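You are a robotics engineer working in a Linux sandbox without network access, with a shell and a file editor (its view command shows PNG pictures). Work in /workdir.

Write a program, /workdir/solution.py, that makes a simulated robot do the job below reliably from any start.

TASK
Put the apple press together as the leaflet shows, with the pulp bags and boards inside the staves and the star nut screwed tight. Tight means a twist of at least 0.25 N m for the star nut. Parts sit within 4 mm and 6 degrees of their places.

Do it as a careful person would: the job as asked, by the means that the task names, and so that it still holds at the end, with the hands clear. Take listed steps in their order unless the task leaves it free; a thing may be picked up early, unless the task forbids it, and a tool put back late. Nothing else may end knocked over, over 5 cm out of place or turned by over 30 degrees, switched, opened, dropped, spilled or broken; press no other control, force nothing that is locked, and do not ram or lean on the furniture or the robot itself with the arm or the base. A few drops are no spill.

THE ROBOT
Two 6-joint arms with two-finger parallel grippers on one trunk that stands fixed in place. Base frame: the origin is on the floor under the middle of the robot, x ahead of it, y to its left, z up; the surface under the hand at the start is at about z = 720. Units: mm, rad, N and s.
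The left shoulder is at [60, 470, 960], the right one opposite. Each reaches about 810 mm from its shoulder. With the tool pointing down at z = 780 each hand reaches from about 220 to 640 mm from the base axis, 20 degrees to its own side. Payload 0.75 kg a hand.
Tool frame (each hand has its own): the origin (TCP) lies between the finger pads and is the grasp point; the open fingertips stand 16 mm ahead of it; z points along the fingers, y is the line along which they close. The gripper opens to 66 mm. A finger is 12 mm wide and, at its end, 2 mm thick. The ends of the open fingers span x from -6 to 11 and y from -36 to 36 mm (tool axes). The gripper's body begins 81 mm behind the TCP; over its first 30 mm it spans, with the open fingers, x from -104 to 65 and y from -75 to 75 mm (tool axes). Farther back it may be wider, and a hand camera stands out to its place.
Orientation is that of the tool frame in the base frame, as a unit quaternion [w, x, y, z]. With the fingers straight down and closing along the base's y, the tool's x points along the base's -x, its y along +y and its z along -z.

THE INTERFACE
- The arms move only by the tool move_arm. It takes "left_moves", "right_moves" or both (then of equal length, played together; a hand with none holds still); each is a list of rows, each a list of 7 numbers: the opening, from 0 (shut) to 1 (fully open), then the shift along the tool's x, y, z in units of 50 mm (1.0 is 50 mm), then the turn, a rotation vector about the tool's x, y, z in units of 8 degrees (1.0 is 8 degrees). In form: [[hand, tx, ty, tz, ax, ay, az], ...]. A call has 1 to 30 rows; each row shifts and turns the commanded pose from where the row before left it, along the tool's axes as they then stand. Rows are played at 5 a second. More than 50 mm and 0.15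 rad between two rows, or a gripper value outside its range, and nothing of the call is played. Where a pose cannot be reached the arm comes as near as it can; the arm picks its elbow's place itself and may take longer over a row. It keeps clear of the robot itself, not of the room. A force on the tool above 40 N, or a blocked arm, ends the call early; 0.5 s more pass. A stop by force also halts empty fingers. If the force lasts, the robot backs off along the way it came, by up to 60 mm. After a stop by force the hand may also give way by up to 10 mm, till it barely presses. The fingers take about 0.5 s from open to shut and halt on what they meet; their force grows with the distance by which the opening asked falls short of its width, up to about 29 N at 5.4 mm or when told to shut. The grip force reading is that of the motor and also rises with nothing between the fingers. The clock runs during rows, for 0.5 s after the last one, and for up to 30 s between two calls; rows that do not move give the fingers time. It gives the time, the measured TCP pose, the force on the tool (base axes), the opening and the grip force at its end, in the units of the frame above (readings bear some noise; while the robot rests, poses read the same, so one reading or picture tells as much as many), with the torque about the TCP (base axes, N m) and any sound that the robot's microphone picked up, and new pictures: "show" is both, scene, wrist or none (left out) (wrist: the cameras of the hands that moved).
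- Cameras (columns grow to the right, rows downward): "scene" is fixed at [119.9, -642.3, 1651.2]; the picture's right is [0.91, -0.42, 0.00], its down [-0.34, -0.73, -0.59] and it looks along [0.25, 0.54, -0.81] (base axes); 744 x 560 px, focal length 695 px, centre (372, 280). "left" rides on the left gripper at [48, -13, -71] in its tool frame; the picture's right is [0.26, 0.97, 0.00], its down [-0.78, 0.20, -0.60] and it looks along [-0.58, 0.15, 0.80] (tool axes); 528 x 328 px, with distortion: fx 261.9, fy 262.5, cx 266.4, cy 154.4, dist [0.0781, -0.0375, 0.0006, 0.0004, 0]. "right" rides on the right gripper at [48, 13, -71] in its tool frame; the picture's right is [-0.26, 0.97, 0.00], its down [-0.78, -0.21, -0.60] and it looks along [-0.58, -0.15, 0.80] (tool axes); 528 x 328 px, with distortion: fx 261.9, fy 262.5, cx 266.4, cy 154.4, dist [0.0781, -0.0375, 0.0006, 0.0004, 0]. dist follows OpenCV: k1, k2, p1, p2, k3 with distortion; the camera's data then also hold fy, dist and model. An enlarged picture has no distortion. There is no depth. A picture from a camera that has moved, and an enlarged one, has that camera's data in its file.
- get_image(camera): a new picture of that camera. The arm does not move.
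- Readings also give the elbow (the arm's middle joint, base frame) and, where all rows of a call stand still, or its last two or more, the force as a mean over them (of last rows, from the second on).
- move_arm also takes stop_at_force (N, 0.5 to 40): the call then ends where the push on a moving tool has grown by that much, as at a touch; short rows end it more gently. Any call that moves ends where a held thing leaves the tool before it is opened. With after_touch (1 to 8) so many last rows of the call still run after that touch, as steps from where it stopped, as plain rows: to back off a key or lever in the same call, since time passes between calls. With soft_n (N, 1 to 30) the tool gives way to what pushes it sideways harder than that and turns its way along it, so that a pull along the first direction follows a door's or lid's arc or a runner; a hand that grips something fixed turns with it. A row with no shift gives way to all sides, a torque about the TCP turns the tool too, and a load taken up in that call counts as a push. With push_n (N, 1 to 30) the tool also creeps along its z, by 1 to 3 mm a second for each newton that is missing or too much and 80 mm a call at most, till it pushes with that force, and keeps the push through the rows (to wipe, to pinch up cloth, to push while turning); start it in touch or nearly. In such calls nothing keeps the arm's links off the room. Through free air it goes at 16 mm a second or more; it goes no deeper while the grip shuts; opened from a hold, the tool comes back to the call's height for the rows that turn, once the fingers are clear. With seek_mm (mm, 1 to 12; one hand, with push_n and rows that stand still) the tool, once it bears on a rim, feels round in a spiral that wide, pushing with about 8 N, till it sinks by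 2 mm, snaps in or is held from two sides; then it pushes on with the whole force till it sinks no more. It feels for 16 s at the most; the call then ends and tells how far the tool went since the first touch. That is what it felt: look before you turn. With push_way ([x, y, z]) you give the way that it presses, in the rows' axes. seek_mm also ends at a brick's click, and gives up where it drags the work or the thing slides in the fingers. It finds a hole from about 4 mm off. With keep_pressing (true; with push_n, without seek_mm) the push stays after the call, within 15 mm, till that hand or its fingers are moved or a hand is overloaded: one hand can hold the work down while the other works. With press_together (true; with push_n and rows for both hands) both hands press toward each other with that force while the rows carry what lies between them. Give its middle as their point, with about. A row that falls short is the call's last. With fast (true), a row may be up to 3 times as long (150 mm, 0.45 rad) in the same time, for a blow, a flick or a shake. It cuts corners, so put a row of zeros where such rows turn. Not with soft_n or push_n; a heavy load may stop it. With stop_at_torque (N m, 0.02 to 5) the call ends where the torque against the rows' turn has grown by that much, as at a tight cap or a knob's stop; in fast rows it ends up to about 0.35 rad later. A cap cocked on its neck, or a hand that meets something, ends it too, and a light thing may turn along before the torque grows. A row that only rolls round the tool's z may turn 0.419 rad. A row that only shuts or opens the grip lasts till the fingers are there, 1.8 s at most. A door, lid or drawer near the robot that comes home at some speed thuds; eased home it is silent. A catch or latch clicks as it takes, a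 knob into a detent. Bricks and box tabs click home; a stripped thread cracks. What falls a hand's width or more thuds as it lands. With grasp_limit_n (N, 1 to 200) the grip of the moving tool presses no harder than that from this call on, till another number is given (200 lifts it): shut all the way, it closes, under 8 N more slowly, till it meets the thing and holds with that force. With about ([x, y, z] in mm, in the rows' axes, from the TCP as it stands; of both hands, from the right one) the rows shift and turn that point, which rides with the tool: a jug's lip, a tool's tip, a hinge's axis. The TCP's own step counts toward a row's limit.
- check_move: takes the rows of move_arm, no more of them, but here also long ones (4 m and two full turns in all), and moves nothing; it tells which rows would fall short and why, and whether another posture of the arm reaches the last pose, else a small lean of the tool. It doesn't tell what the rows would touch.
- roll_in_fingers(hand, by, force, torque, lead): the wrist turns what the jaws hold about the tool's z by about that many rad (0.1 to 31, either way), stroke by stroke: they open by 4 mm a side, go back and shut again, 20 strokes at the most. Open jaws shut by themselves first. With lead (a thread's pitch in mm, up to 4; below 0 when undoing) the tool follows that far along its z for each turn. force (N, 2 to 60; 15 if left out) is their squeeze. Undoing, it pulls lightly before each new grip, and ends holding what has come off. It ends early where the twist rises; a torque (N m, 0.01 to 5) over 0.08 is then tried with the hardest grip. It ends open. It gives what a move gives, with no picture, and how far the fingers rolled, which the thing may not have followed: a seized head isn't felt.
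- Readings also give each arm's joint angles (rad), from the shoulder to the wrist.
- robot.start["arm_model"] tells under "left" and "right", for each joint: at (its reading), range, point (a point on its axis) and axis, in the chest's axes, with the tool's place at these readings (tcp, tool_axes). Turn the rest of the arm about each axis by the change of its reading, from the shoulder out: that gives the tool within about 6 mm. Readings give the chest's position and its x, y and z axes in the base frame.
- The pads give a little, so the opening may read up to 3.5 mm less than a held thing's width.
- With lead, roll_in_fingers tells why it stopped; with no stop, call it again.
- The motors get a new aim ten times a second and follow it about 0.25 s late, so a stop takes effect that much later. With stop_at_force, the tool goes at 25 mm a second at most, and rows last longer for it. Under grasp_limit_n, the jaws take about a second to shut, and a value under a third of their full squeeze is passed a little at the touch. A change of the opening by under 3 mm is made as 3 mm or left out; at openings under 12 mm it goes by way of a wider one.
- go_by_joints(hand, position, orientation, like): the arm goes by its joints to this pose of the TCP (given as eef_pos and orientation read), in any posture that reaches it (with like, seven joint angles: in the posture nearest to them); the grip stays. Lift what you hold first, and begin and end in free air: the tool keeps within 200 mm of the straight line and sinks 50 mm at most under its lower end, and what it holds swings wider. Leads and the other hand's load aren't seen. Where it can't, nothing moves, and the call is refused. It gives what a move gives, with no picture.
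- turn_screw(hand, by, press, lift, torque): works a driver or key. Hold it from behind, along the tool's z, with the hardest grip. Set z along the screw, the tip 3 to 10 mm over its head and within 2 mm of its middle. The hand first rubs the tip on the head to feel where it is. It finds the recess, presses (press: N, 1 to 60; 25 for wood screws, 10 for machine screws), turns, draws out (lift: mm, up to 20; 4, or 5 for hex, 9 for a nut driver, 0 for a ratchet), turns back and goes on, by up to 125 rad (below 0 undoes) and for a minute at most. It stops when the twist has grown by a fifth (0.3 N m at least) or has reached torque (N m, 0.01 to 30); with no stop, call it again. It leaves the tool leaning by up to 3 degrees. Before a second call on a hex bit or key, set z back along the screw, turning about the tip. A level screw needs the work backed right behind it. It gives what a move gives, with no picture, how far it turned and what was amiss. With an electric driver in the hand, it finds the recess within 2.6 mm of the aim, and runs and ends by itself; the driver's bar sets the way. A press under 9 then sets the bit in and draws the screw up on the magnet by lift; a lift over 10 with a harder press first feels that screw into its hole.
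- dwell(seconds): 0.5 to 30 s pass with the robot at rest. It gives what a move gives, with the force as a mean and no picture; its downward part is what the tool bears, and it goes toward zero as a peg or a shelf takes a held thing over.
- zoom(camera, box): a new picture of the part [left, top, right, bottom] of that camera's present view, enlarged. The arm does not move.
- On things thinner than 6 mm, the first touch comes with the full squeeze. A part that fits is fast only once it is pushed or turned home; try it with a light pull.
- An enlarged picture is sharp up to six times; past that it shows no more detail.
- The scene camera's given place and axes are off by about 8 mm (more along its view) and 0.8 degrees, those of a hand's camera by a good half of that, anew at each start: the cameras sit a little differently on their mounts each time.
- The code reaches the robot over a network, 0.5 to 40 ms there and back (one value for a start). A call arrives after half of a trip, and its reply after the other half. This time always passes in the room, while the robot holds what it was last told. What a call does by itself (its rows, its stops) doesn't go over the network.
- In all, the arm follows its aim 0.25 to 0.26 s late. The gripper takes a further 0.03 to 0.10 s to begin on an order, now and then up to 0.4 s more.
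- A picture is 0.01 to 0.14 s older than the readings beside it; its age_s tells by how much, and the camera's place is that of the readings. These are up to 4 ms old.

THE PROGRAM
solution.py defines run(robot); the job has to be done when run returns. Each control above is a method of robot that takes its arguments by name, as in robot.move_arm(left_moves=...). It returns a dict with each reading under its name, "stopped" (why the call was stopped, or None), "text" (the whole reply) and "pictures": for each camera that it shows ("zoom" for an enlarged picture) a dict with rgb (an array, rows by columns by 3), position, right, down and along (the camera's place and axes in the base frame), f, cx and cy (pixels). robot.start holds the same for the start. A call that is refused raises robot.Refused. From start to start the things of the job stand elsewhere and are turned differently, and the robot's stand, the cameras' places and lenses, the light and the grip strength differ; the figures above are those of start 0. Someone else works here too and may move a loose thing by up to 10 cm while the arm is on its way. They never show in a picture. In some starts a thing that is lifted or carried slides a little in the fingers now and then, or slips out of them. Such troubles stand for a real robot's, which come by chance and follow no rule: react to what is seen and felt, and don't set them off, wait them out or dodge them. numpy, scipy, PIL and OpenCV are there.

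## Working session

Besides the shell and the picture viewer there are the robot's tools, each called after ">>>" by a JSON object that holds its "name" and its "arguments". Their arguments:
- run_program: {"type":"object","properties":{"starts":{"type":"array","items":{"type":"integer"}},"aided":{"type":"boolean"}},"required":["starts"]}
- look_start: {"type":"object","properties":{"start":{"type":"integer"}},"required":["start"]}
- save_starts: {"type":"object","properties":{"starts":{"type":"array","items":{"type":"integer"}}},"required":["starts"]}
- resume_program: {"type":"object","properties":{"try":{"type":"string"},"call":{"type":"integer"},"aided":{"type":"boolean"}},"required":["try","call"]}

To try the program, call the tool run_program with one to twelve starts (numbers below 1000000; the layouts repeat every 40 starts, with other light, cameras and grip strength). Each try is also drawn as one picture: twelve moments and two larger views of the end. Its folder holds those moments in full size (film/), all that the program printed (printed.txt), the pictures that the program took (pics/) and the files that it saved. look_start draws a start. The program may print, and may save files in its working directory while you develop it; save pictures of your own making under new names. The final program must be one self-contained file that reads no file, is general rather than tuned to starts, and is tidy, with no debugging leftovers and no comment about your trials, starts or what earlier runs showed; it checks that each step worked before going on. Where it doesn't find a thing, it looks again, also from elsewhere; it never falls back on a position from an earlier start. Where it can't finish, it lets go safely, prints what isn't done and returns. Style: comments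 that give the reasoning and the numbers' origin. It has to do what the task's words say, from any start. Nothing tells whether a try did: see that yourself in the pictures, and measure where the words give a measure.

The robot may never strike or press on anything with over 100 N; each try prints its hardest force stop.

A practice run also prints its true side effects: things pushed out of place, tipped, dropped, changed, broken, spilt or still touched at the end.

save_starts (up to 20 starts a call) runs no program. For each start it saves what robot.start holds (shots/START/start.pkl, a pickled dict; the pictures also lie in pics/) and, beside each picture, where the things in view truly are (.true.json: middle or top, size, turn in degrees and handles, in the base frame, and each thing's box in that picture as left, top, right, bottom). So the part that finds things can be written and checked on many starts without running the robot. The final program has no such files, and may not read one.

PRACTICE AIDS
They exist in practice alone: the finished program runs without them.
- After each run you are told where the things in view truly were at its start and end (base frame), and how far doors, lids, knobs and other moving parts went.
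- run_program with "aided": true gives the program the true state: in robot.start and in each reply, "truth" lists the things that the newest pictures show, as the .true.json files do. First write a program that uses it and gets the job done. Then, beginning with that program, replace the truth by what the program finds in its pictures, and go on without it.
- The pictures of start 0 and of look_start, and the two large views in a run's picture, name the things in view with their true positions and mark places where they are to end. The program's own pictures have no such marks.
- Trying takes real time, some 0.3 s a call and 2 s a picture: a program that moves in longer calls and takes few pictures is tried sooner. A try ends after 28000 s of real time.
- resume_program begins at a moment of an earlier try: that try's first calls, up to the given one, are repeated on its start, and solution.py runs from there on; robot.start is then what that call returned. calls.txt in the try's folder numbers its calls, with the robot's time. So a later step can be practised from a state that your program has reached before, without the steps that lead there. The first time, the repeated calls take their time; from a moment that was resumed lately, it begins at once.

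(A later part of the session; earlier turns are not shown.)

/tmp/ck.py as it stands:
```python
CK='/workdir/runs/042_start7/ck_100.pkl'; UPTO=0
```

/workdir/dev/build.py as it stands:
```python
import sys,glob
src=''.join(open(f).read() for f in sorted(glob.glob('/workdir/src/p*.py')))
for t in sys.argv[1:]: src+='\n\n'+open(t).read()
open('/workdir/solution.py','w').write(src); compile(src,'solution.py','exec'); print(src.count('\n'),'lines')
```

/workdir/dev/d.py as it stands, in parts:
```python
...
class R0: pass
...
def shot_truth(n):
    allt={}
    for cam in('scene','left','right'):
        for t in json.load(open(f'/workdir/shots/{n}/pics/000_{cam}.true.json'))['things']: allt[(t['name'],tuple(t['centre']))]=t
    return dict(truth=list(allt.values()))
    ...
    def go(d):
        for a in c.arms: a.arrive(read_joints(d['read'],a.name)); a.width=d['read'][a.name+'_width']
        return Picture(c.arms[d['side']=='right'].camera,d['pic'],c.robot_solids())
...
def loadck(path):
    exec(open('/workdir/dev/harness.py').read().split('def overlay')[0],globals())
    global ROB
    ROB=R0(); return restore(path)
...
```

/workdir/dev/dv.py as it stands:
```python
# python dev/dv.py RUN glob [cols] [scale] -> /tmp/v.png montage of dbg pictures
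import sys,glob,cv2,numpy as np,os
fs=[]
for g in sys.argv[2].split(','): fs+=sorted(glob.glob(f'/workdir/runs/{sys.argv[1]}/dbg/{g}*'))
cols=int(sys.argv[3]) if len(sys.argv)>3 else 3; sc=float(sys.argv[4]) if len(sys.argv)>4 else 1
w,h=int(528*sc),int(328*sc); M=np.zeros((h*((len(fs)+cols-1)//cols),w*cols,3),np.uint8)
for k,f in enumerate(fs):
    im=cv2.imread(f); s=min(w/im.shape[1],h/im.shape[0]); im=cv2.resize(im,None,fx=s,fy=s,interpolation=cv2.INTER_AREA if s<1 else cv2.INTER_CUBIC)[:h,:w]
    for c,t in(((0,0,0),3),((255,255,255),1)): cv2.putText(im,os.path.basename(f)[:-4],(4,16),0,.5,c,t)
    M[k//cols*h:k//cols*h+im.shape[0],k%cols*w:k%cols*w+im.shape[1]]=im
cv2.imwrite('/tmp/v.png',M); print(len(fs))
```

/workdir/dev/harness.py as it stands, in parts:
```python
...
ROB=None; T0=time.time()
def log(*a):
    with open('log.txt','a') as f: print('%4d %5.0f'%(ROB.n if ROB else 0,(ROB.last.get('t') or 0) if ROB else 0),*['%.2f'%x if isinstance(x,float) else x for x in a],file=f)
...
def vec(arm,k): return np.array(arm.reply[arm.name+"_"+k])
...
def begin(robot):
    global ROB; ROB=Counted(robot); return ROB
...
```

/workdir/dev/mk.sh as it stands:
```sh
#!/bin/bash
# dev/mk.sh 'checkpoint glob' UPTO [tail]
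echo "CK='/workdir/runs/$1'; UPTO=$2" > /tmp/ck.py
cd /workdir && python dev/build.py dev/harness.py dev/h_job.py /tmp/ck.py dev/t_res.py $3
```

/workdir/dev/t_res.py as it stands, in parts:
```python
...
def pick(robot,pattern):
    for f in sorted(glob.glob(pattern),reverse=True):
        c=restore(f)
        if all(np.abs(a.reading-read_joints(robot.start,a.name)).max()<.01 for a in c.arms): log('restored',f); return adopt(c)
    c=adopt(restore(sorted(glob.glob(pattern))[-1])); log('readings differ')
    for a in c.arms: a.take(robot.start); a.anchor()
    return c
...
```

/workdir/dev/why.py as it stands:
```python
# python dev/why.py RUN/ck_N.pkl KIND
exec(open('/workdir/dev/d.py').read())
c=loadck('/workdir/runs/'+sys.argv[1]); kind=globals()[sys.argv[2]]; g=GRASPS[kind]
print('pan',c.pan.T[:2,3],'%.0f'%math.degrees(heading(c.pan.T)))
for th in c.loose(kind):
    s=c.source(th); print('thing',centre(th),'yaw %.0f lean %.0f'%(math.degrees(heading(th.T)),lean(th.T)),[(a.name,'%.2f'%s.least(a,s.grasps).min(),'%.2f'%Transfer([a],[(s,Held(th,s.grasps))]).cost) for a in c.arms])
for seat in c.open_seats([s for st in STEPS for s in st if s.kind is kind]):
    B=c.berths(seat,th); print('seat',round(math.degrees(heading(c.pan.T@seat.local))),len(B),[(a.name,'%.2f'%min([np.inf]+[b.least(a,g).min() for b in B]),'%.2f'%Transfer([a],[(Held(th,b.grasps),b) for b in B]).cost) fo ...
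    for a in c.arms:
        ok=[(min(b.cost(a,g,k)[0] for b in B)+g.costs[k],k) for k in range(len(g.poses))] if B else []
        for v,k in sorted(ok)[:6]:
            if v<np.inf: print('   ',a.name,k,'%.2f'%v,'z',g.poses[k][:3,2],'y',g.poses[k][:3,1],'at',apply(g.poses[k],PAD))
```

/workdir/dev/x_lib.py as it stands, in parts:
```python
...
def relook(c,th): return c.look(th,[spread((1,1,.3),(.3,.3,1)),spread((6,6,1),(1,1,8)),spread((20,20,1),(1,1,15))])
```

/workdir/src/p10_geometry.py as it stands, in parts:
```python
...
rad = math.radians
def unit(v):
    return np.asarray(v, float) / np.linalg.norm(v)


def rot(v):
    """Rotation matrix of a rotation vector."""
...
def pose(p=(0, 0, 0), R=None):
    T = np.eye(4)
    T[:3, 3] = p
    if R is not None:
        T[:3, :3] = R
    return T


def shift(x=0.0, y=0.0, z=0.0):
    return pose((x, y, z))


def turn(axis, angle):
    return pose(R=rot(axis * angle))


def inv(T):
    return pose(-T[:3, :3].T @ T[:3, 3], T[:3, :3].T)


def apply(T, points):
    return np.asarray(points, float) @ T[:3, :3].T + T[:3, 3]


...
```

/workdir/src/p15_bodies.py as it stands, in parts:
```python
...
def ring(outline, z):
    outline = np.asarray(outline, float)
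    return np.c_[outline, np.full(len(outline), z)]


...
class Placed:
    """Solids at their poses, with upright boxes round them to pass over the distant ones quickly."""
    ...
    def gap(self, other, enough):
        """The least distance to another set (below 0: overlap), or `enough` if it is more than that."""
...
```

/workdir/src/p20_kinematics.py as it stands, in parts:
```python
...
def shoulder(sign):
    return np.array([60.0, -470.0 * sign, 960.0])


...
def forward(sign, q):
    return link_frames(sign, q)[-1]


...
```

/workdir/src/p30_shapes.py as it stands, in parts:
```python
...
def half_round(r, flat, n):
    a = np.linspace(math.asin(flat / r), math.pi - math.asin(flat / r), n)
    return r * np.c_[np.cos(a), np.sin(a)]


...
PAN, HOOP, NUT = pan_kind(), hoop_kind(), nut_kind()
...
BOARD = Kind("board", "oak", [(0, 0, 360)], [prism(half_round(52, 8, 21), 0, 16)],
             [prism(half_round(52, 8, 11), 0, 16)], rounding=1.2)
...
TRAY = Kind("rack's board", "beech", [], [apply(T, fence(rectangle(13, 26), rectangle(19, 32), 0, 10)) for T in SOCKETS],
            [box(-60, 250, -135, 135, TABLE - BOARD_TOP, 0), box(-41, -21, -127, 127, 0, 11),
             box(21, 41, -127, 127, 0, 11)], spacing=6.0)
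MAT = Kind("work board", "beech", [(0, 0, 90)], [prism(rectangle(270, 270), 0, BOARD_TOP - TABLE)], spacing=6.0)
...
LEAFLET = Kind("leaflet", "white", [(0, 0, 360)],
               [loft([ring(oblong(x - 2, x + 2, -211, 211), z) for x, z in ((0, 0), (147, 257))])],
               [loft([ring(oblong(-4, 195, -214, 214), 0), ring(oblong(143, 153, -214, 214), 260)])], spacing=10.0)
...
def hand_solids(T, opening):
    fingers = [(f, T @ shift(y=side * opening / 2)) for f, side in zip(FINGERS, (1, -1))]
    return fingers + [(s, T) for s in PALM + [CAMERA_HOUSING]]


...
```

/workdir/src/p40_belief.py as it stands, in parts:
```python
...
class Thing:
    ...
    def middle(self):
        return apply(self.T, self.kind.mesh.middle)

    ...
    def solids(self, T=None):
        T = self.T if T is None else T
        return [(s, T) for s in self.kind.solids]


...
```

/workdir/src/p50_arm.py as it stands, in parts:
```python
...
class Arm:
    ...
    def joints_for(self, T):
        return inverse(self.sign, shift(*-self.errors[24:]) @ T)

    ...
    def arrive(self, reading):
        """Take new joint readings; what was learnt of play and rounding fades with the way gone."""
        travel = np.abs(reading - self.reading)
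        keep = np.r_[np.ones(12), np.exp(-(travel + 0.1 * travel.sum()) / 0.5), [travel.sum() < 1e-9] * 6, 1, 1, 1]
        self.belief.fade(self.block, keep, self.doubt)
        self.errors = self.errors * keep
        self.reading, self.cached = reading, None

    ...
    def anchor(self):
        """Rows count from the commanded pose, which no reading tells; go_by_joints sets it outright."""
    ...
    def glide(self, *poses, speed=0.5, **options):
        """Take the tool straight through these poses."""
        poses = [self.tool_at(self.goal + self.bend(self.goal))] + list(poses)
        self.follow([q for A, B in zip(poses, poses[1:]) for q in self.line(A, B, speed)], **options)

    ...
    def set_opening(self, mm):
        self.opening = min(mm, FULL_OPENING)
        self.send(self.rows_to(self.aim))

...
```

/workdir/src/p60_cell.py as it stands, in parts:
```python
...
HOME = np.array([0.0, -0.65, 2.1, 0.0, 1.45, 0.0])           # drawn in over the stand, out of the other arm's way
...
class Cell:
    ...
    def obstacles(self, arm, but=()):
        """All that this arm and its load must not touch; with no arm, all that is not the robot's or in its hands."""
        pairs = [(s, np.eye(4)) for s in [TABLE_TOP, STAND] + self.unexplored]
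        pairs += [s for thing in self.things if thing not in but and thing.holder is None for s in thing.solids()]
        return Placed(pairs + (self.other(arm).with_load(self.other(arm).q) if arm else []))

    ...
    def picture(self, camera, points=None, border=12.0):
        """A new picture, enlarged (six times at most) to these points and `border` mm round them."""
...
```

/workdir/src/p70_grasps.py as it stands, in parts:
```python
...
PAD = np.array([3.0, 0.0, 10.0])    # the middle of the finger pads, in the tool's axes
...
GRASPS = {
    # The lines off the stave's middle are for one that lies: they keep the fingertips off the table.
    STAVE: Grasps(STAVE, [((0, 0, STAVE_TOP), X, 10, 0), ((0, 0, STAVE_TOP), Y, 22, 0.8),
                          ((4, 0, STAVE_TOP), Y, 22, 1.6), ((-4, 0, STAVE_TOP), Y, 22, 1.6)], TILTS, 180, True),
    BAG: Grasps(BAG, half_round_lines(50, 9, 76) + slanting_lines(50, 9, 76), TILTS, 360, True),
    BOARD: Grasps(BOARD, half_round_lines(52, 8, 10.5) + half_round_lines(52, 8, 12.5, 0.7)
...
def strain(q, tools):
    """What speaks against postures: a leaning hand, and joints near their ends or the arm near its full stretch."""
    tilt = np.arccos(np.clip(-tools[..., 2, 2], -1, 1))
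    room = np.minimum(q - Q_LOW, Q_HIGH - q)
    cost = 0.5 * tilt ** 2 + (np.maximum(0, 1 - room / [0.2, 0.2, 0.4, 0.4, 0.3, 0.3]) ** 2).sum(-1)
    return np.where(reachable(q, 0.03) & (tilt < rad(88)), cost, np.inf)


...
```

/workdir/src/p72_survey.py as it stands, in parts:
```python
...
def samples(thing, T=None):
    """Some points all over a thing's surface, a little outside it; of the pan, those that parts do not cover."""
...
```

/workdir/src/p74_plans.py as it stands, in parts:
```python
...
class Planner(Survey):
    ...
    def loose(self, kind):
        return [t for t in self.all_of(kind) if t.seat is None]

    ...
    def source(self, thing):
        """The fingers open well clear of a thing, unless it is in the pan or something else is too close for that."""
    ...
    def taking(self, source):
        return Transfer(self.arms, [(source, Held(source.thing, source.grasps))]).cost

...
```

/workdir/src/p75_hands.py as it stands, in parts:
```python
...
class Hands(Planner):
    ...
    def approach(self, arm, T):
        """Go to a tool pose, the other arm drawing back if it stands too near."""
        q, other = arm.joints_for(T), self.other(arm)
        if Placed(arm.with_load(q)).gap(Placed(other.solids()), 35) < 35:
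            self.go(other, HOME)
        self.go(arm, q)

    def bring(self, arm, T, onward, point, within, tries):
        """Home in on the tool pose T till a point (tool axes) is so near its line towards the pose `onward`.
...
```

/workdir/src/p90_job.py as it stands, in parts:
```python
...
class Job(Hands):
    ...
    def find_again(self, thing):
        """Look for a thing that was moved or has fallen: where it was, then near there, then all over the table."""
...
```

```bash
cd /workdir && cat src/p40_belief.py src/p15_bodies.py | sed -n 1,300p
```

```text
# ------------------------------------------------------------------ belief
# The arms and cameras are some millimetres and degrees from where they read, anew at each start, while a
# stave has under a millimetre of play in its pocket.  So one Kalman filter holds the errors of both arms,
# all three cameras and every thing, and each picture of anything known corrects them all.

class Belief:
    """Covariance of all errors.  Each owner keeps its own values and takes corrections by correct()."""

    def __init__(self):
        self.P = np.zeros((0, 0))
        self.owners = []

    def join(self, owner, spread):
        n = len(self.P)
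        self.P = np.pad(self.P, (0, len(spread)))
        self.owners.append(owner)
        block = slice(n, n + len(spread))
        self.restart(block, np.diag(np.square(spread)))
        return block

    def restart(self, block, covariance):
        self.P[block, :] = self.P[:, block] = 0
        self.P[block, block] = covariance

    def fade(self, block, keep, spread):
        """Keep so much of what is known of these errors; the rest is drawn anew."""
        self.P[block, :] *= keep[:, None]
        self.P[:, block] *= keep
        self.P[block, block] += np.diag(np.square(spread) * (1 - keep ** 2))

    def learn(self, A, noise, H, b):
        """Take in evidence (information H, gradient b) on the quantities A @ errors + noise."""
        PA = self.P @ A.T
        gain = PA @ np.linalg.inv(np.eye(len(b)) + H @ (A @ PA + noise))
        self.P -= gain @ H @ PA.T
        self.P = (self.P + self.P.T) / 2
        correction = gain @ b
        for owner in self.owners:
            owner.correct(correction[owner.block])


def spread(mm, deg):
    """Six standard deviations, from one or three each for shift and turn."""
    return np.r_[np.broadcast_to(mm, 3), np.radians(np.broadcast_to(deg, 3))]


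class Thing:
    """A thing in the room.  If a hand or the pan carries it, `local` is its pose in that one's axes."""

    def __init__(self, belief, kind, T, doubt):
        self.belief, self.kind, self.local, self.carrier = belief, kind, T, None
        self.block = belief.join(self, doubt)
        self.seat = None

    @property
    def T(self):
        return self.local if self.carrier is None else self.carrier.T @ self.local

    @property
    def middle(self):
        return apply(self.T, self.kind.mesh.middle)

    @property
    def holder(self):
        """The arm that holds it, if any."""
        return None if isinstance(self.carrier, Thing) else self.carrier

    def correct(self, d):
        self.local = moved(self.local, d)

    def put(self, T, doubt, carrier=None):
        """Believe it anew at T, give or take `doubt`."""
        self.carrier = carrier
        self.local = T if carrier is None else inv(carrier.T) @ T
        self.belief.restart(self.block, 0)
        self.loosen(doubt)

    def relabel(self, S):
        """Move its axes by S, as between two poses in which it looks the same."""
        A, P = adjoint(inv(S)), self.belief.P
        self.local = self.local @ S
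        P[self.block] = A @ P[self.block]
        P[:, self.block] = P[:, self.block] @ A.T

    def loosen(self, doubt, about=None):
        """Allow that it has moved by `doubt` in the frame `about`, or else in the base axes about its middle."""
        A = adjoint(inv(self.T) @ (pose(self.middle) if about is None else about)) * doubt
        self.belief.P[self.block, self.block] += A @ A.T

    def twist(self):
        """How its motion about the base origin depends on the errors."""
        A = np.zeros((6, len(self.belief.P))) if self.carrier is None else self.carrier.twist()
        A[:, self.block] = adjoint(self.T)
        return A

    def solids(self, T=None):
        T = self.T if T is None else T
        return [(s, T) for s in self.kind.solids]


def camera_pose(picture):
    u, _, v = np.linalg.svd(np.array([picture["right"], picture["down"], picture["along"]], float).T)
    return pose(picture["position"], u @ v)


class Camera:
    """The scene camera, or that of an arm (then `mount` is its pose in the tool's axes)."""

    def __init__(self, belief, name, picture, arm=None):
        self.belief, self.name, self.arm = belief, name, arm
        self.mount = camera_pose(picture) if arm is None else inv(arm.tool) @ camera_pose(picture)
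        self.f, self.centre = picture["f"], np.array([picture["cx"], picture["cy"]], float)
        self.size = np.array(picture["rgb"].shape[1::-1])
        self.scale, self.cast = 0.0, None
        # The mounts' errors as the robot's description gives them, and a little on the focal length.
        self.doubt = np.r_[spread((8, 8, 14), 0.9) if arm is None else spread((3.5, 3.5, 7), 0.4), 0.003]
        self.block = belief.join(self, self.doubt)

    @property
    def T(self):
        return self.mount if self.arm is None else self.arm.tool @ self.mount

    def correct(self, d):
        self.mount = moved(self.mount, d)
        self.scale += d[6]

    def twist(self):
        A = np.zeros((6, len(self.belief.P))) if self.arm is None else self.arm.twist()
        A[:, self.block.start:self.block.stop - 1] = adjoint(self.T)
        return A


# ------------------------------------------------------------------ bodies

def loft(rings, closed=False):
    """Four-cornered faces between successive rings of points (each counterclockwise, bottom up)."""
    a = np.array(rings, float)
    if not closed:
        first, last = (np.broadcast_to(r.mean(0), r.shape)[None] for r in (a[0], a[-1]))
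        a = np.concatenate([first, a, last])
    else:
        a = np.concatenate([a, a[:1]])
    b = np.roll(a, -1, 1)
    return np.stack([a[:-1], b[:-1], b[1:], a[1:]], 2).reshape(-1, 4, 3)


def ring(outline, z):
    outline = np.asarray(outline, float)
    return np.c_[outline, np.full(len(outline), z)]


def circle(r, n=32):
    a = np.arange(n) * 2 * math.pi / n
    return r * np.c_[np.cos(a), np.sin(a)]


def oblong(x0, x1, y0, y1):
    return np.array([[x1, y0], [x1, y1], [x0, y1], [x0, y0]], float)


def rectangle(dx, dy):
    return oblong(-dx / 2, dx / 2, -dy / 2, dy / 2)


def lathe(profile, n=32, closed=False):
    return loft([ring(circle(r, n), z) for r, z in profile], closed)


def prism(outline, z0, z1):
    return loft([ring(outline, z0), ring(outline, z1)])


def box(x0, x1, y0, y1, z0, z1):
    return prism(oblong(x0, x1, y0, y1), z0, z1)


def face_normals(quads):
    """Unit normals of the faces that have an area, and which those are."""
    normals = np.cross(quads[:, 2] - quads[:, 0], quads[:, 3] - quads[:, 1])
    size = np.linalg.norm(normals, axis=1)
    return normals[size > 1e-6] / size[size > 1e-6, None], size > 1e-6


class Mesh:
    """What a camera sees of a rigid thing: its faces, and points along its edges with the two faces at each.

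    Its sharp edges are in truth rounded off with the radius `rounding`.  Those inside its outline are often
    faint, so they count only for the share `relief`.
    """

    def __init__(self, *solids, spacing=3.0, rounding=0.0, relief=0.6):
        quads, self.relief = np.concatenate(solids), relief
        self.normals, real = face_normals(quads)
        self.quads = quads[real]
        owner = np.concatenate([np.full(len(s), k) for k, s in enumerate(solids)])[real]
        self.corners = np.unique(self.quads.reshape(-1, 3), axis=0)
        self.middle = (self.corners.min(0) + self.corners.max(0)) / 2
        self.radius = np.linalg.norm(self.corners - self.middle, axis=1).max()
        waiting, samples = {}, []
        for face, quad in enumerate(np.round(self.quads, 4) + 0.0):
            for a, b in zip(quad, np.roll(quad, -1, 0)):
                other = waiting.pop((owner[face], b.tobytes(), a.tobytes()), None)
                length = np.linalg.norm(b - a)
                if other is None:
                    waiting[owner[face], a.tobytes(), b.tobytes()] = face
                elif length > 0.3 and self.normals[face] @ self.normals[other] < 0.9999:
                    n = max(1, round(length / spacing))
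                    samples += [[*(a + (b - a) * (k + 0.5) / n), *((b - a) / length), length / n,
                                 *self.normals[face], *self.normals[other]] for k in range(n)]
        s = np.array(samples)
        self.points, self.tangents, self.lengths = s[:, :3], s[:, 3:6], s[:, 6]
        self.side_a, self.side_b = s[:, 7:10], s[:, 10:]
        # Faces that meet at under 32 degrees stand for a smooth surface: they show only as an outline.
        self.sharp = (self.side_a * self.side_b).sum(1) < 0.85
        both = self.side_a + self.side_b
        self.outward = both / (np.linalg.norm(both, axis=1, keepdims=True) + 1e-9)
        self.rounding = rounding * self.sharp[:, None]
        self.cores = self.points - self.rounding * both / np.maximum((both ** 2).sum(1, keepdims=True) / 2, 0.5)

    def edges_from(self, eye):
        """Indices of the edge points that face an eye, and whether each lies on the outline."""
        a, b = (((eye - self.points) * side).sum(1) > 0 for side in (self.side_a, self.side_b))
        shown = np.flatnonzero((a != b) | (self.sharp & a))
        return shown, (a != b)[shown]

    def rounded(self, index, outer, eye):
        """Where those edge points seem to be: an outline runs where the view grazes the rounding."""
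        grazing = np.cross(self.tangents[index], self.points[index] - eye)
        grazing *= (np.sign((grazing * self.outward[index]).sum(1)) / (np.linalg.norm(grazing, axis=1) + 1e-9))[:, None]
        return self.cores[index] + self.rounding[index] * np.where(outer[:, None], grazing, self.outward[index])


def hidden(points, bodies):
    """Which points (seen from the origin) lie behind a face of one of the (body, pose) pairs."""
    out = np.zeros(len(points), bool)
    rays = points.astype(np.float32)
    lengths = np.linalg.norm(points, axis=1)
    for body, T in bodies:
        middle = apply(T, body.middle)
        along = np.clip(points @ middle / lengths, 0, lengths)
        near = np.flatnonzero((middle @ middle - 2 * along * (points @ middle) / lengths + along ** 2
                               < body.radius ** 2) & ~out)
        if len(near):
            quads, normals = apply(T, body.quads), body.normals @ T[:3, :3].T
            level = (normals * quads[:, 0]).sum(1)
            quads, normals, level = (a[level < 0] for a in (quads, normals, level))
            sides = np.cross(np.roll(quads, -1, 1), quads).astype(np.float32)
            hit = normals.astype(np.float32) @ rays[near].T < (level - 0.15)[:, None]
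            for k in range(4):
                hit &= sides[:, k] @ rays[near].T >= 0
            out[near] = hit.any(0)
    return out


def directions(vectors, most):
    """Up to `most` distinct directions among the vectors, the longest first."""
    kept = []
    for v in sorted(vectors, key=lambda v: -v @ v):
        if v @ v > 1e-6 and len(kept) < most and all(abs(unit(v) @ k) < 0.999 for k in kept):
            kept.append(unit(v))
    return np.array(kept)


class Solid(Mesh):
    """A convex piece of a thing or of the robot, for working out clearances."""

    def __init__(self, quads):
        super().__init__(quads, spacing=1000.0)
        self.axes = directions(self.normals, 30)
        self.edges = directions(self.tangents * self.lengths[:, None], 7)


class Placed:
    """Solids at their poses, with upright boxes round them to pass over the distant ones quickly."""

    def __init__(self, pairs):
        self.pairs = pairs
        self.corners = [apply(T, s.corners) for s, T in pairs]
        self.low = np.array([c.min(0) for c in self.corners]).reshape(-1, 3)
        self.high = np.array([c.max(0) for c in self.corners]).reshape(-1, 3)

    def gap(self, other, enough):
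        """The least distance to another set (below 0: overlap), or `enough` if it is more than that."""
        boxes = np.maximum(self.low[:, None] - other.high, other.low - self.high[:, None]).max(2)
        for i, j in zip(*np.nonzero(boxes < enough)):
            (a, A), (b, B) = self.pairs[i], other.pairs[j]
            # Two convex solids are parted along a face's normal or across two edges, if at all.
            u, v = a.edges @ A[:3, :3].T, b.edges @ B[:3, :3].T
            across = (u[:, None, [1, 2, 0]] * v[:, [2, 0, 1]] - u[:, None, [2, 0, 1]] * v[:, [1, 2, 0]]).reshape(-1, 3)
            across /= np.sqrt((across ** 2).sum(1, keepdims=True)) + 1e-9
            axes = np.concatenate([a.axes @ A[:3, :3].T, b.axes @ B[:3, :3].T, across]).T
            p, q = self.corners[i] @ axes, other.corners[j] @ axes
            parted = np.maximum(p.min(0) - q.max(0), q.min(0) - p.max(0))[(axes ** 2).sum(0) > 0.9].max()
            enough = min(enough, max(parted, boxes[i, j]))
        return enough
```

```bash
cd /workdir && nproc; (python dev/feas3.py 0 1 6 18 7 12 > /tmp/f0.txt &  python dev/feas3.py 15 1 6 18 > /tmp/f1.txt & python dev/feas3.py -20 1 6 18 > /tmp/f2.txt; wait); cat /tmp/f0.txt; echo; cat /tmp/f1.txt; echo; cat /tmp/f2.txt; python dev/why.py 043_start18/ck_101.pkl BAG
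```

```text
2
1 [537.   8.] -86 d664 bag 1.2 1.6 | boa 1.2 1.8 | sta 0.6 0.7 3.0 | hoo 0.1 | blo 0.2 | was 1.5 | nut 1.1
18 [546. -35.] -85 d652 bag 1.2 3.2 | boa 1.2 3.2 | sta 0.6 0.7 1.8 | hoo 0.1 | blo 0.2 | was 1.4 | nut 1.5
6 [525.  55.] 108 d623 bag 1.1 1.2 | boa 1.1 1.2 | sta 0.6 1.0 1.1 | hoo 0.0 | blo 0.1 | was 1.2 | nut 0.9
7 [486.  74.] -85 d582 bag 1.1 1.2 | boa 1.1 1.2 | sta 0.5 0.5 0.7 | hoo 0.0 | blo 0.0 | was 0.7 | nut 0.4
12 [ 490. -162.] -88 d529 bag 1.1 1.2 | boa 1.1 1.2 | sta 0.4 0.5 0.8 | hoo 0.0 | blo 0.0 | was 0.5 | nut 0.0

1 [552.   8.] -86 d675 bag 1.3 2.1 | boa 1.3 2.3 | sta 0.7 0.7 inf | hoo 0.2 | blo 0.2 | was 1.5 | nut 1.2
18 [561. -35.] -85 d663 bag 1.3 inf | boa 1.3 inf | sta 0.7 0.7 2.2 | hoo 0.1 | blo 0.3 | was 1.5 | nut 1.6
6 [540.  55.] 108 d634 bag 1.2 1.2 | boa 1.2 1.2 | sta 0.8 1.3 1.5 | hoo 0.0 | blo 0.1 | was 1.2 | nut 1.0

1 [517.   8.] -86 d650 bag 1.2 1.4 | boa 1.2 1.6 | sta 0.6 0.6 1.1 | hoo 0.1 | blo 0.2 | was 1.3 | nut 1.0
18 [526. -35.] -85 d637 bag 1.2 1.8 | boa 1.2 2.0 | sta 0.6 0.6 1.4 | hoo 0.1 | blo 0.1 | was 1.2 | nut 1.1
6 [505.  55.] 108 d608 bag 1.1 1.2 | boa 1.1 1.2 | sta 0.6 0.9 1.0 | hoo 0.0 | blo 0.1 | was 1.0 | nut 0.8
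pan [546.22 -34.23] -85
thing [ 390.28 -382.1   772.29] yaw -37 lean 11 [('left', 'inf', 'inf'), ('right', '0.00', '0.01')]
thing [ 425.01 -214.29  771.58] yaw 50 lean 0 [('left', 'inf', 'inf'), ('right', '0.00', '0.00')]
seat -85 3 [('left', '0.29', 'inf'), ('right', '0.16', '3.15')]
    right 242 2.15 z [-0.74  0.   -0.67] y [0. 1. 0.] at [21.   27.82 76.  ]
    right 245 2.17 z [-0.83  0.   -0.56] y [-0. -1. -0.] at [21.   27.82 76.  ]
    right 244 2.18 z [-0.83  0.   -0.56] y [0. 1. 0.] at [21.   27.82 76.  ]
    right 243 2.22 z [-0.74  0.   -0.67] y [-0. -1. -0.] at [21.   27.82 76.  ]
seat 95 3 [('left', '0.24', '1.30'), ('right', '0.09', '1.09')]
    left 241 1.30 z [-0.64  0.   -0.77] y [-0. -1. -0.] at [21.   27.82 76.  ]
    left 157 1.39 z [-0.64  0.   -0.77] y [-0. -1. -0.] at [16.   28.64 76.  ]
    left 243 1.40 z [-0.74  0.   -0.67] y [-0. -1. -0.] at [21.   27.82 76.  ]
    left 159 1.50 z [-0.74  0.   -0.67] y [-0. -1. -0.] at [16.   28.64 76.  ]
    left 239 1.59 z [-0.53  0.   -0.85] y [-0. -1. -0.] at [21.   27.82 76.  ]
    left 155 1.84 z [-0.53  0.   -0.85] y [-0. -1. -0.] at [16.   28.64 76.  ]
    right 183 1.09 z [ 0.41  0.   -0.91] y [-0. -1. -0.] at [-16.    28.64  76.  ]
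    right 267 1.14 z [ 0.41  0.   -0.91] y [-0. -1. -0.] at [-21.    27.82  76.  ]
    right 266 1.14 z [ 0.41  0.   -0.91] y [0. 1. 0.] at [-21.    27.82  76.  ]
    right 264 1.21 z [ 0.53  0.   -0.85] y [0. 1. 0.] at [-21.    27.82  76.  ]
    right 265 1.21 z [ 0.53  0.   -0.85] y [-0. -1. -0.] at [-21.    27.82  76.  ]
    right 180 1.22 z [ 0.53  0.   -0.85] y [0. 1. 0.] at [-16.    28.64  76.  ]
```

```bash
cd /workdir && cat > dev/x_board.py <<'E'
def fingertip(p,ahead,closing,opening):
    "tool pose that puts the +y finger's inner tip edge at p"
    R=np.stack([np.cross(closing,ahead),closing,ahead],-1); return pose(p-R@[3,opening/2,16],R)
def options(c,arm,th,rolls):
    out=[]; S=shoulder(arm.sign); top=th.T if th.T[2,2]>0 else th.T@GRASPS[BOARD].symmetries[1]
    obst=c.obstacles(arm,[th]); body=Placed(th.solids())
    for p in apply(top,ring(np.r_[half_round(44,16,9),half_round(36,16,5)],16)):
        u=unit((p-S)*[1,1,0])
        for l in (28,36,44,52):
            for az in (0,20,-20):
                v=rot(Z*rad(az))@u; z=v*math.sin(rad(l))-Z*math.cos(rad(l)); side=np.cross(Z,v); up=np.cross(z,side); up*=np.sign(up[2])
                for roll in rolls:
                    y=side*math.cos(rad(roll))+up*math.sin(rad(roll)); w=min(11/y[2],60)
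                    for s in (1,-1):
                        T=fingertip(p,z,y,w)@turn(Z,math.pi*(s<0)); tools=np.array([T,shift(z=-6)@T,shift(z=30)@T,pose(-u*80)@T]); q=arm.joints_for(tools)
                        cost=strain(q,tools).max()
                        if cost<99 and np.ptp(q,axis=0).max()<1: out.append((cost,T,w,s,u,l,az,roll,q))
    for cost,T,w,s,u,l,az,roll,q in sorted(out,key=lambda o:o[0]):
        H=hand_solids(T,w); low=[H[s>0]]
        if Placed(low).gap(body,3)>=3 and min(Placed(arm.solids(x,w)[2:]).gap(obst,8) for x in q[[0,3]])>=6 and Placed(H[:2]).gap(obst,2)>1:
            log('option',cost,w,s,l,az,roll,q[0]); return T,w,u
def snaps(c,th,arm):
    for cam in (c.scene,arm.camera): cv2.imwrite('dbg/%04d_snap_%s.jpg'%(ROB.n,cam.name),c.picture(cam,samples(th),90).rgb[...,::-1])
def run(robot):
    global C
    r=begin(robot); C=c=pick(robot,CK); os.makedirs('dbg',exist_ok=True)
    try:
        arm=c.arms[1]; c.go(c.arms[0],HOME)
        for th,rolls in zip(sorted(c.loose(BOARD),key=lambda t:-t.middle[1]),((25,155),(90,))):
            log('board',th.middle,'taking',c.taking(c.source(th)))
            o=options(c,arm,th,rolls) or options(c,arm,th,(90,55,125))
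            if not o: continue
            T,w,u=o; G=inv(th.T)@T
            arm.set_opening(w); arm.anchor(); c.approach(arm,shift(z=30)@T); relook(c,th); T=th.T@G
            arm.glide(shift(z=8)@T,speed=.35); c.bring(arm,shift(z=8)@T,T,PAD,1.2,3)
            def lead(): return forward(arm.sign,arm.goal)[:3,3]-forward(arm.sign,arm.reading)[:3,3]
            log('F',vec(arm,'wrist_force'),'lead',lead())
            arm.glide(shift(z=-6)@T,speed=.15,gain=0); log('F',vec(arm,'wrist_force'),'lead',lead()); snaps(c,th,arm)
            for d in (25,70):
                arm.glide(pose(-u*d-Z*6)@T,speed=.2,gain=0); log('F',vec(arm,'wrist_force'),'lead',lead()); snaps(c,th,arm)
            arm.glide(shift(z=40)@arm.tool,gain=0); m=th.middle; c.find_again(th); log('moved',th.middle-m,'taking',c.taking(c.source(th)))
    except Exception: log(traceback.format_exc()); print('FAILED',traceback.format_exc().splitlines()[-1])
E
dev/mk.sh '042_start6/ck_97.pkl' 0 "dev/x_lib.py dev/x_board.py"
cat > /tmp/a.py <<'E'
exec(open('/workdir/dev/d.py').read())
c=loadck('/workdir/runs/042_start6/ck_97.pkl'); log=print
exec(open('/workdir/dev/x_board.py').read())
for a in c.arms: a.arrive(HOME.copy())
for th in c.loose(BOARD):
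    print(th.middle)
    for rolls in((25,155),(55,125),(90,)): print(rolls); options(c,c.arms[1],th,rolls)
E
python /tmp/a.py
```

```text
2833 lines
[ 675.23 -128.75  736.89]
(25, 155)
option 0.5515538414261694 55.44152080314187 1 28 -20 25 [ 0.51  1.09  0.87 -0.26  0.74  0.96]
(55, 125)
option 0.6066800185193585 28.603480041879102 1 28 0 55 [0.46 1.1  0.86 0.01 0.7  0.94]
(90,)
option 0.5312523341901789 18.71431778374488 1 36 20 90 [0.4  1.07 0.97 0.48 0.57 0.8 ]
[ 715.53 -275.29  734.95]
(25, 155)
option 0.24699721182575063 55.44152080314185 1 28 -20 25 [ 0.27  1.03  1.   -0.28  0.67  0.99]
(55, 125)
option 0.27011351098803965 28.6034800418791 1 28 20 125 [0.2  1.04 0.99 0.3  0.68 1.58]
(90,)
option 0.30703577419700445 23.430599150084635 1 28 -20 90 [ 0.33  1.04  0.97 -0.3   0.7   2.17]
```

>>> {"name": "resume_program", "arguments": {"try": "042_start6", "call": 97}}

```text
start 6: the program ran to its end; ended at 241 s after 56 calls; force stops 0; side effects: none; picture: runs/060_start6/film.png
truly, at the start (base frame, mm): apple press pan middle [535.0, 58.0, 810.0], turned 108.0 degrees; oak stave middle [472.0, 447.0, 789.0], turned -85.0 degrees; oak stave middle [476.0, 404.0, 789.0], turned -85.0 degrees; oak stave middle [480.0, 360.0, 789.0], turned -85.0 degrees; oak stave middle [484.0, 316.0, 789.0], turned -85.0 degrees; oak stave middle [488.0, 272.0, 789.0], turned -85.0 degrees; oak stave middle [492.0, 228.0, 789.0], turned -85.0 degrees; oak stave middle [534.0, 453.0, 789.0], turned -85.0 degrees; oak stave middle [538.0, 409.0, 789.0], turned -85.0 degrees; oak stave middle [542.0, 365.0, 789.0], turned -85.0 degrees; oak stave middle [546.0, 322.0, 789.0], turned -85.0 degrees; oak stave middle [550.0, 278.0, 789.0], turned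 -85.0 degrees; oak stave middle [554.0, 234.0, 789.0], turned -85.0 degrees; basket hoop middle [642.0, 325.0, 751.0], turned -174.0 degrees; pulp bag middle [475.0, -147.0, 771.0], turned -92.0 degrees; half-round pressing board middle [675.0, -139.0, 737.0], turned 85.0 degrees
truly, at the end (base frame, mm): apple press pan middle [535.0, 58.0, 810.0], turned 108.0 degrees; oak stave middle [472.0, 447.0, 789.0], turned -85.0 degrees; oak stave middle [476.0, 404.0, 789.0], turned -85.0 degrees; oak stave middle [480.0, 360.0, 789.0], turned -85.0 degrees; oak stave middle [484.0, 316.0, 789.0], turned -85.0 degrees; oak stave middle [488.0, 272.0, 789.0], turned -85.0 degrees; oak stave middle [492.0, 228.0, 789.0], turned -85.0 degrees; oak stave middle [534.0, 453.0, 789.0], turned -85.0 degrees; oak stave middle [538.0, 409.0, 789.0], turned -85.0 degrees; oak stave middle [542.0, 365.0, 789.0], turned -85.0 degrees; oak stave middle [546.0, 322.0, 789.0], turned -85.0 degrees; oak stave middle [550.0, 278.0, 789.0], turned -85.0 degrees; oak stave middle [554.0, 234.0, 789.0], turned -85.0 degrees; basket hoop middle [642.0, 325.0, 751.0], turned -174.0 degrees; pulp bag middle [475.0, -147.0, 771.0], turned -92.0 degrees; half-round pressing board middle [653.0, -146.0, 737.0], turned 94.0 degrees
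FAILED IndexError: boolean index did not match indexed array along axis 0; size of axis is 61 but size of corresponding boolean axis is 55
```

```bash
cd /workdir && grep -v '  fit' runs/060_start6/log.txt | cut -c1-220; python dev/dv.py 060_start6 '*snap*' 6 0.45
```

```text
  97   172 restored /workdir/runs/042_start6/ck_97.pkl
  98   176 board [ 675.23 -128.75  736.89] taking inf
  98   176 option 0.55 55.44 1 28 -20 25 [ 0.51  1.09  0.87 -0.26  0.74  0.96]
 105   188 bring (tool axes) [ 0.96 -1.67  1.44] -> [-1.24  0.9  -1.1 ] 2
 105   188 F [-7.5 -5.2  3.6] lead [-0.74 -0.39 -1.72]
 106   190 F [-2.9 -1.9  6. ] lead [-2.67 -2.26 -8.48]
 109   191 F [ 9.4  5.4 -0.9] lead [-4.74 -3.3  -8.49]
 112   194 F [ 9.1  5.3 -1.2] lead [-2.33 -3.37 -4.64]
 115   195 LOST board [ 674.56 -127.89  736.66] 
 121     0 confirm ['board'] false: []
 121     0 FOUND board [ 653.33 -137.57  736.93] lean 0.16
 121     0 moved [-21.23  -9.68   0.27] taking inf
 121     0 board [ 715.6  -275.29  735.07] taking inf
 121     0 option 0.31 23.43 1 28 -20 90 [ 0.33  1.05  0.97 -0.3   0.7   2.17]
 129   214 bring (tool axes) [-1.41 -0.9   0.19] -> [ 1.03 -1.57 -0.3 ] 3
 129   214 F [-7.8 -3.   2.8] lead [ 1.39 -1.27  0.4 ]
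 130   216 F [-8.  -3.4  6.8] lead [-2.36 -2.42 -4.98]
 133   218 F [ 9.8  4.1 -1.7] lead [-3.08 -3.18 -5.84]
 136   220 F [ 6.5  3.1 -2.1] lead [-3.29 -2.01 -5.85]
 139   221 LOST board [ 715.97 -276.13  735.05] 
 143     0 confirm ['board'] false: ['board']
 153     0 cover 5
 153     0 Traceback (most recent call last):
  File "solution.py", line 2832, in run
    arm.glide(shift(z=40)@arm.tool,gain=0); m=th.middle; c.find_again(th); log('moved',th.middle-m,'taking',c.taking(c.source(th)))
                                                         ~~~~~~~~~~~~^^^^
  File "solution.py", line 2709, in _logfa
    def _logfa(s,th): log('LOST',th.kind.name,centre(th),'held' if th.holder else ''); _fa(s,th); log('FOUND',th.kind.name,centre(th),'lean',lean(th.T))
                                                                                       ~~~^^^^^^
  File "solution.py", line 2424, in find_again
    if not self.hunt([thing], self.cover(region, 3), region):
           ~~~~~~~~~^^^^^^^^^^^^^^^^^^^^^^^^^^^^^^^^^^^^^^^^
  File "solution.py", line 1824, in hunt
    places = {k: [T for value, T in self.candidates(k, pictures, region, 3 + 3 * sum(t.kind is k for t in things))
                                    ~~~~~~~~~~~~~~~^^^^^^^^^^^^^^^^^^^^^^^^^^^^^^^^^^^^^^^^^^^^^^^^^^^^^^^^^^^^^^^
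  File "solution.py", line 2668, in g
    r=f(self,*a,**k); log(name,*fmt(self,r,*a,**k)); return r
  File "solution.py", line 1719, in candidates
    if near and (kind in (RACK, MAT, LEAFLET) or self.over_table(middle)):
                                                 ~~~~~~~~~~~~~~~^^^^^^^^
  File "solution.py", line 1899, in over_table
    known = [TILES[ndimage.binary_opening(self.bare > 0, iterations=2)]]
             ~~~~~^^^^^^^^^^^^^^^^^^^^^^^^^^^^^^^^^^^^^^^^^^^^^^^^^^^^^
IndexError: boolean index did not match indexed array along axis 0; size of axis is 61 but size of corresponding boolean axis is 55

12
```

View /tmp/v.png

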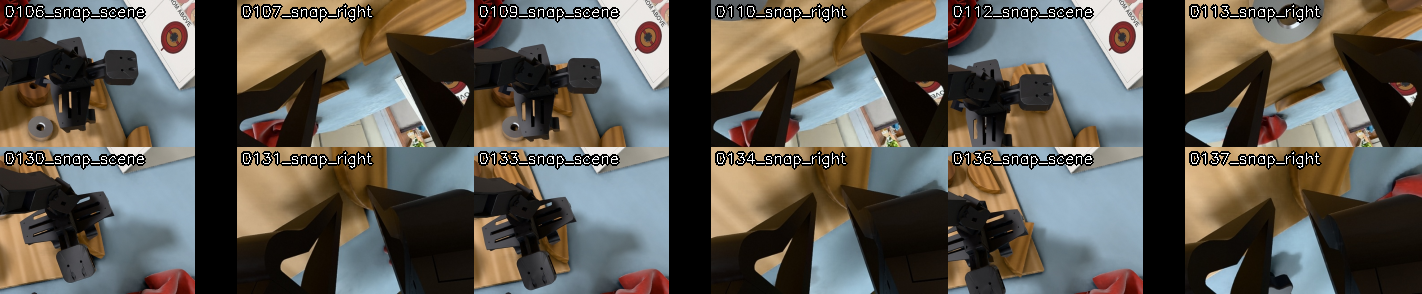

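```bash
cd /workdir && cat > /tmp/a.py <<'E'
exec(open('/workdir/dev/d.py').read())
import re
for run in ('039','040','041','042','043'):
  for n in range(20):
    fs=sorted(glob.glob(f'/workdir/runs/{run}_start{n}/ck_*.pkl'),key=lambda f:int(re.findall(r'ck_(\d+)',f)[0]))
    if not fs: continue
    try: c=loadck(fs[0])
    except Exception as e: continue
    tr=shot_truth(n)['truth']; out=[]
    for t in tr:
        k=[x for x in c.things if x.kind.name in t['name'].replace('pressing board','board') and x.kind not in (MAT,TRAY,PAN,LEAFLET)]
        if k:
            d=min(np.linalg.norm((x.middle-t['centre'])[:2]) for x in k)
            if d>14: out.append('%s %s %.0f'%(t['name'],t['centre'],d))
    print(run,n,len(tr),out)
E
python /tmp/a.py; grep -h -A6 'LOST' runs/0{39,43}_start*/log.txt | grep -E 'LOST|FOUND' | cut -c1-90
```

```text
039 2 16 []
039 3 16 []
039 5 16 []
039 8 16 []
039 9 16 []
039 10 16 []
039 11 16 []
039 12 16 []
039 13 16 []
039 14 16 []
042 6 16 []
042 7 16 []
042 15 16 []
043 0 16 []
043 2 16 []
043 3 16 []
043 4 16 []
043 9 16 []
043 12 16 []
043 14 16 []
043 17 16 []
043 18 16 []
 929     0 LOST nut [434.11 -39.06 902.92] 
    def _logfa(s,th): log('LOST',th.kind.name,centre(th),'held' if th.holder else ''); _fa
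 925  1156 LOST washer [ 349.45 -445.13  776.95] held
 202   293 LOST board [ 576.54 -348.81  770.06] held
 225     0 LOST board [ 575.44 -349.46  736.72] 
 229     0 FOUND board [ 575.31 -349.51  736.82] lean 0.48
 233     0 LOST board [ 575.31 -349.51  736.82] 
 237     0 FOUND board [ 574.99 -349.36  736.94] lean 0.40
 839  1003 LOST block [ 347.11 -304.46  765.33] held
 145   215 LOST bag [ 243.49 -198.76  844.14] held
    def _logfa(s,th): log('LOST',th.kind.name,centre(th),'held' if th.holder else ''); _fa
 181     0 LOST bag [ 290.1  -184.48  761.44] 
    def _logfa(s,th): log('LOST',th.kind.name,centre(th),'held' if th.holder else ''); _fa
1095  1373 LOST hoop [455.75 318.08 837.37] held
 640   802 LOST stave [395.22 307.23 815.69] held
 235   338 LOST board [ 631.41 -248.36  766.23] held
```

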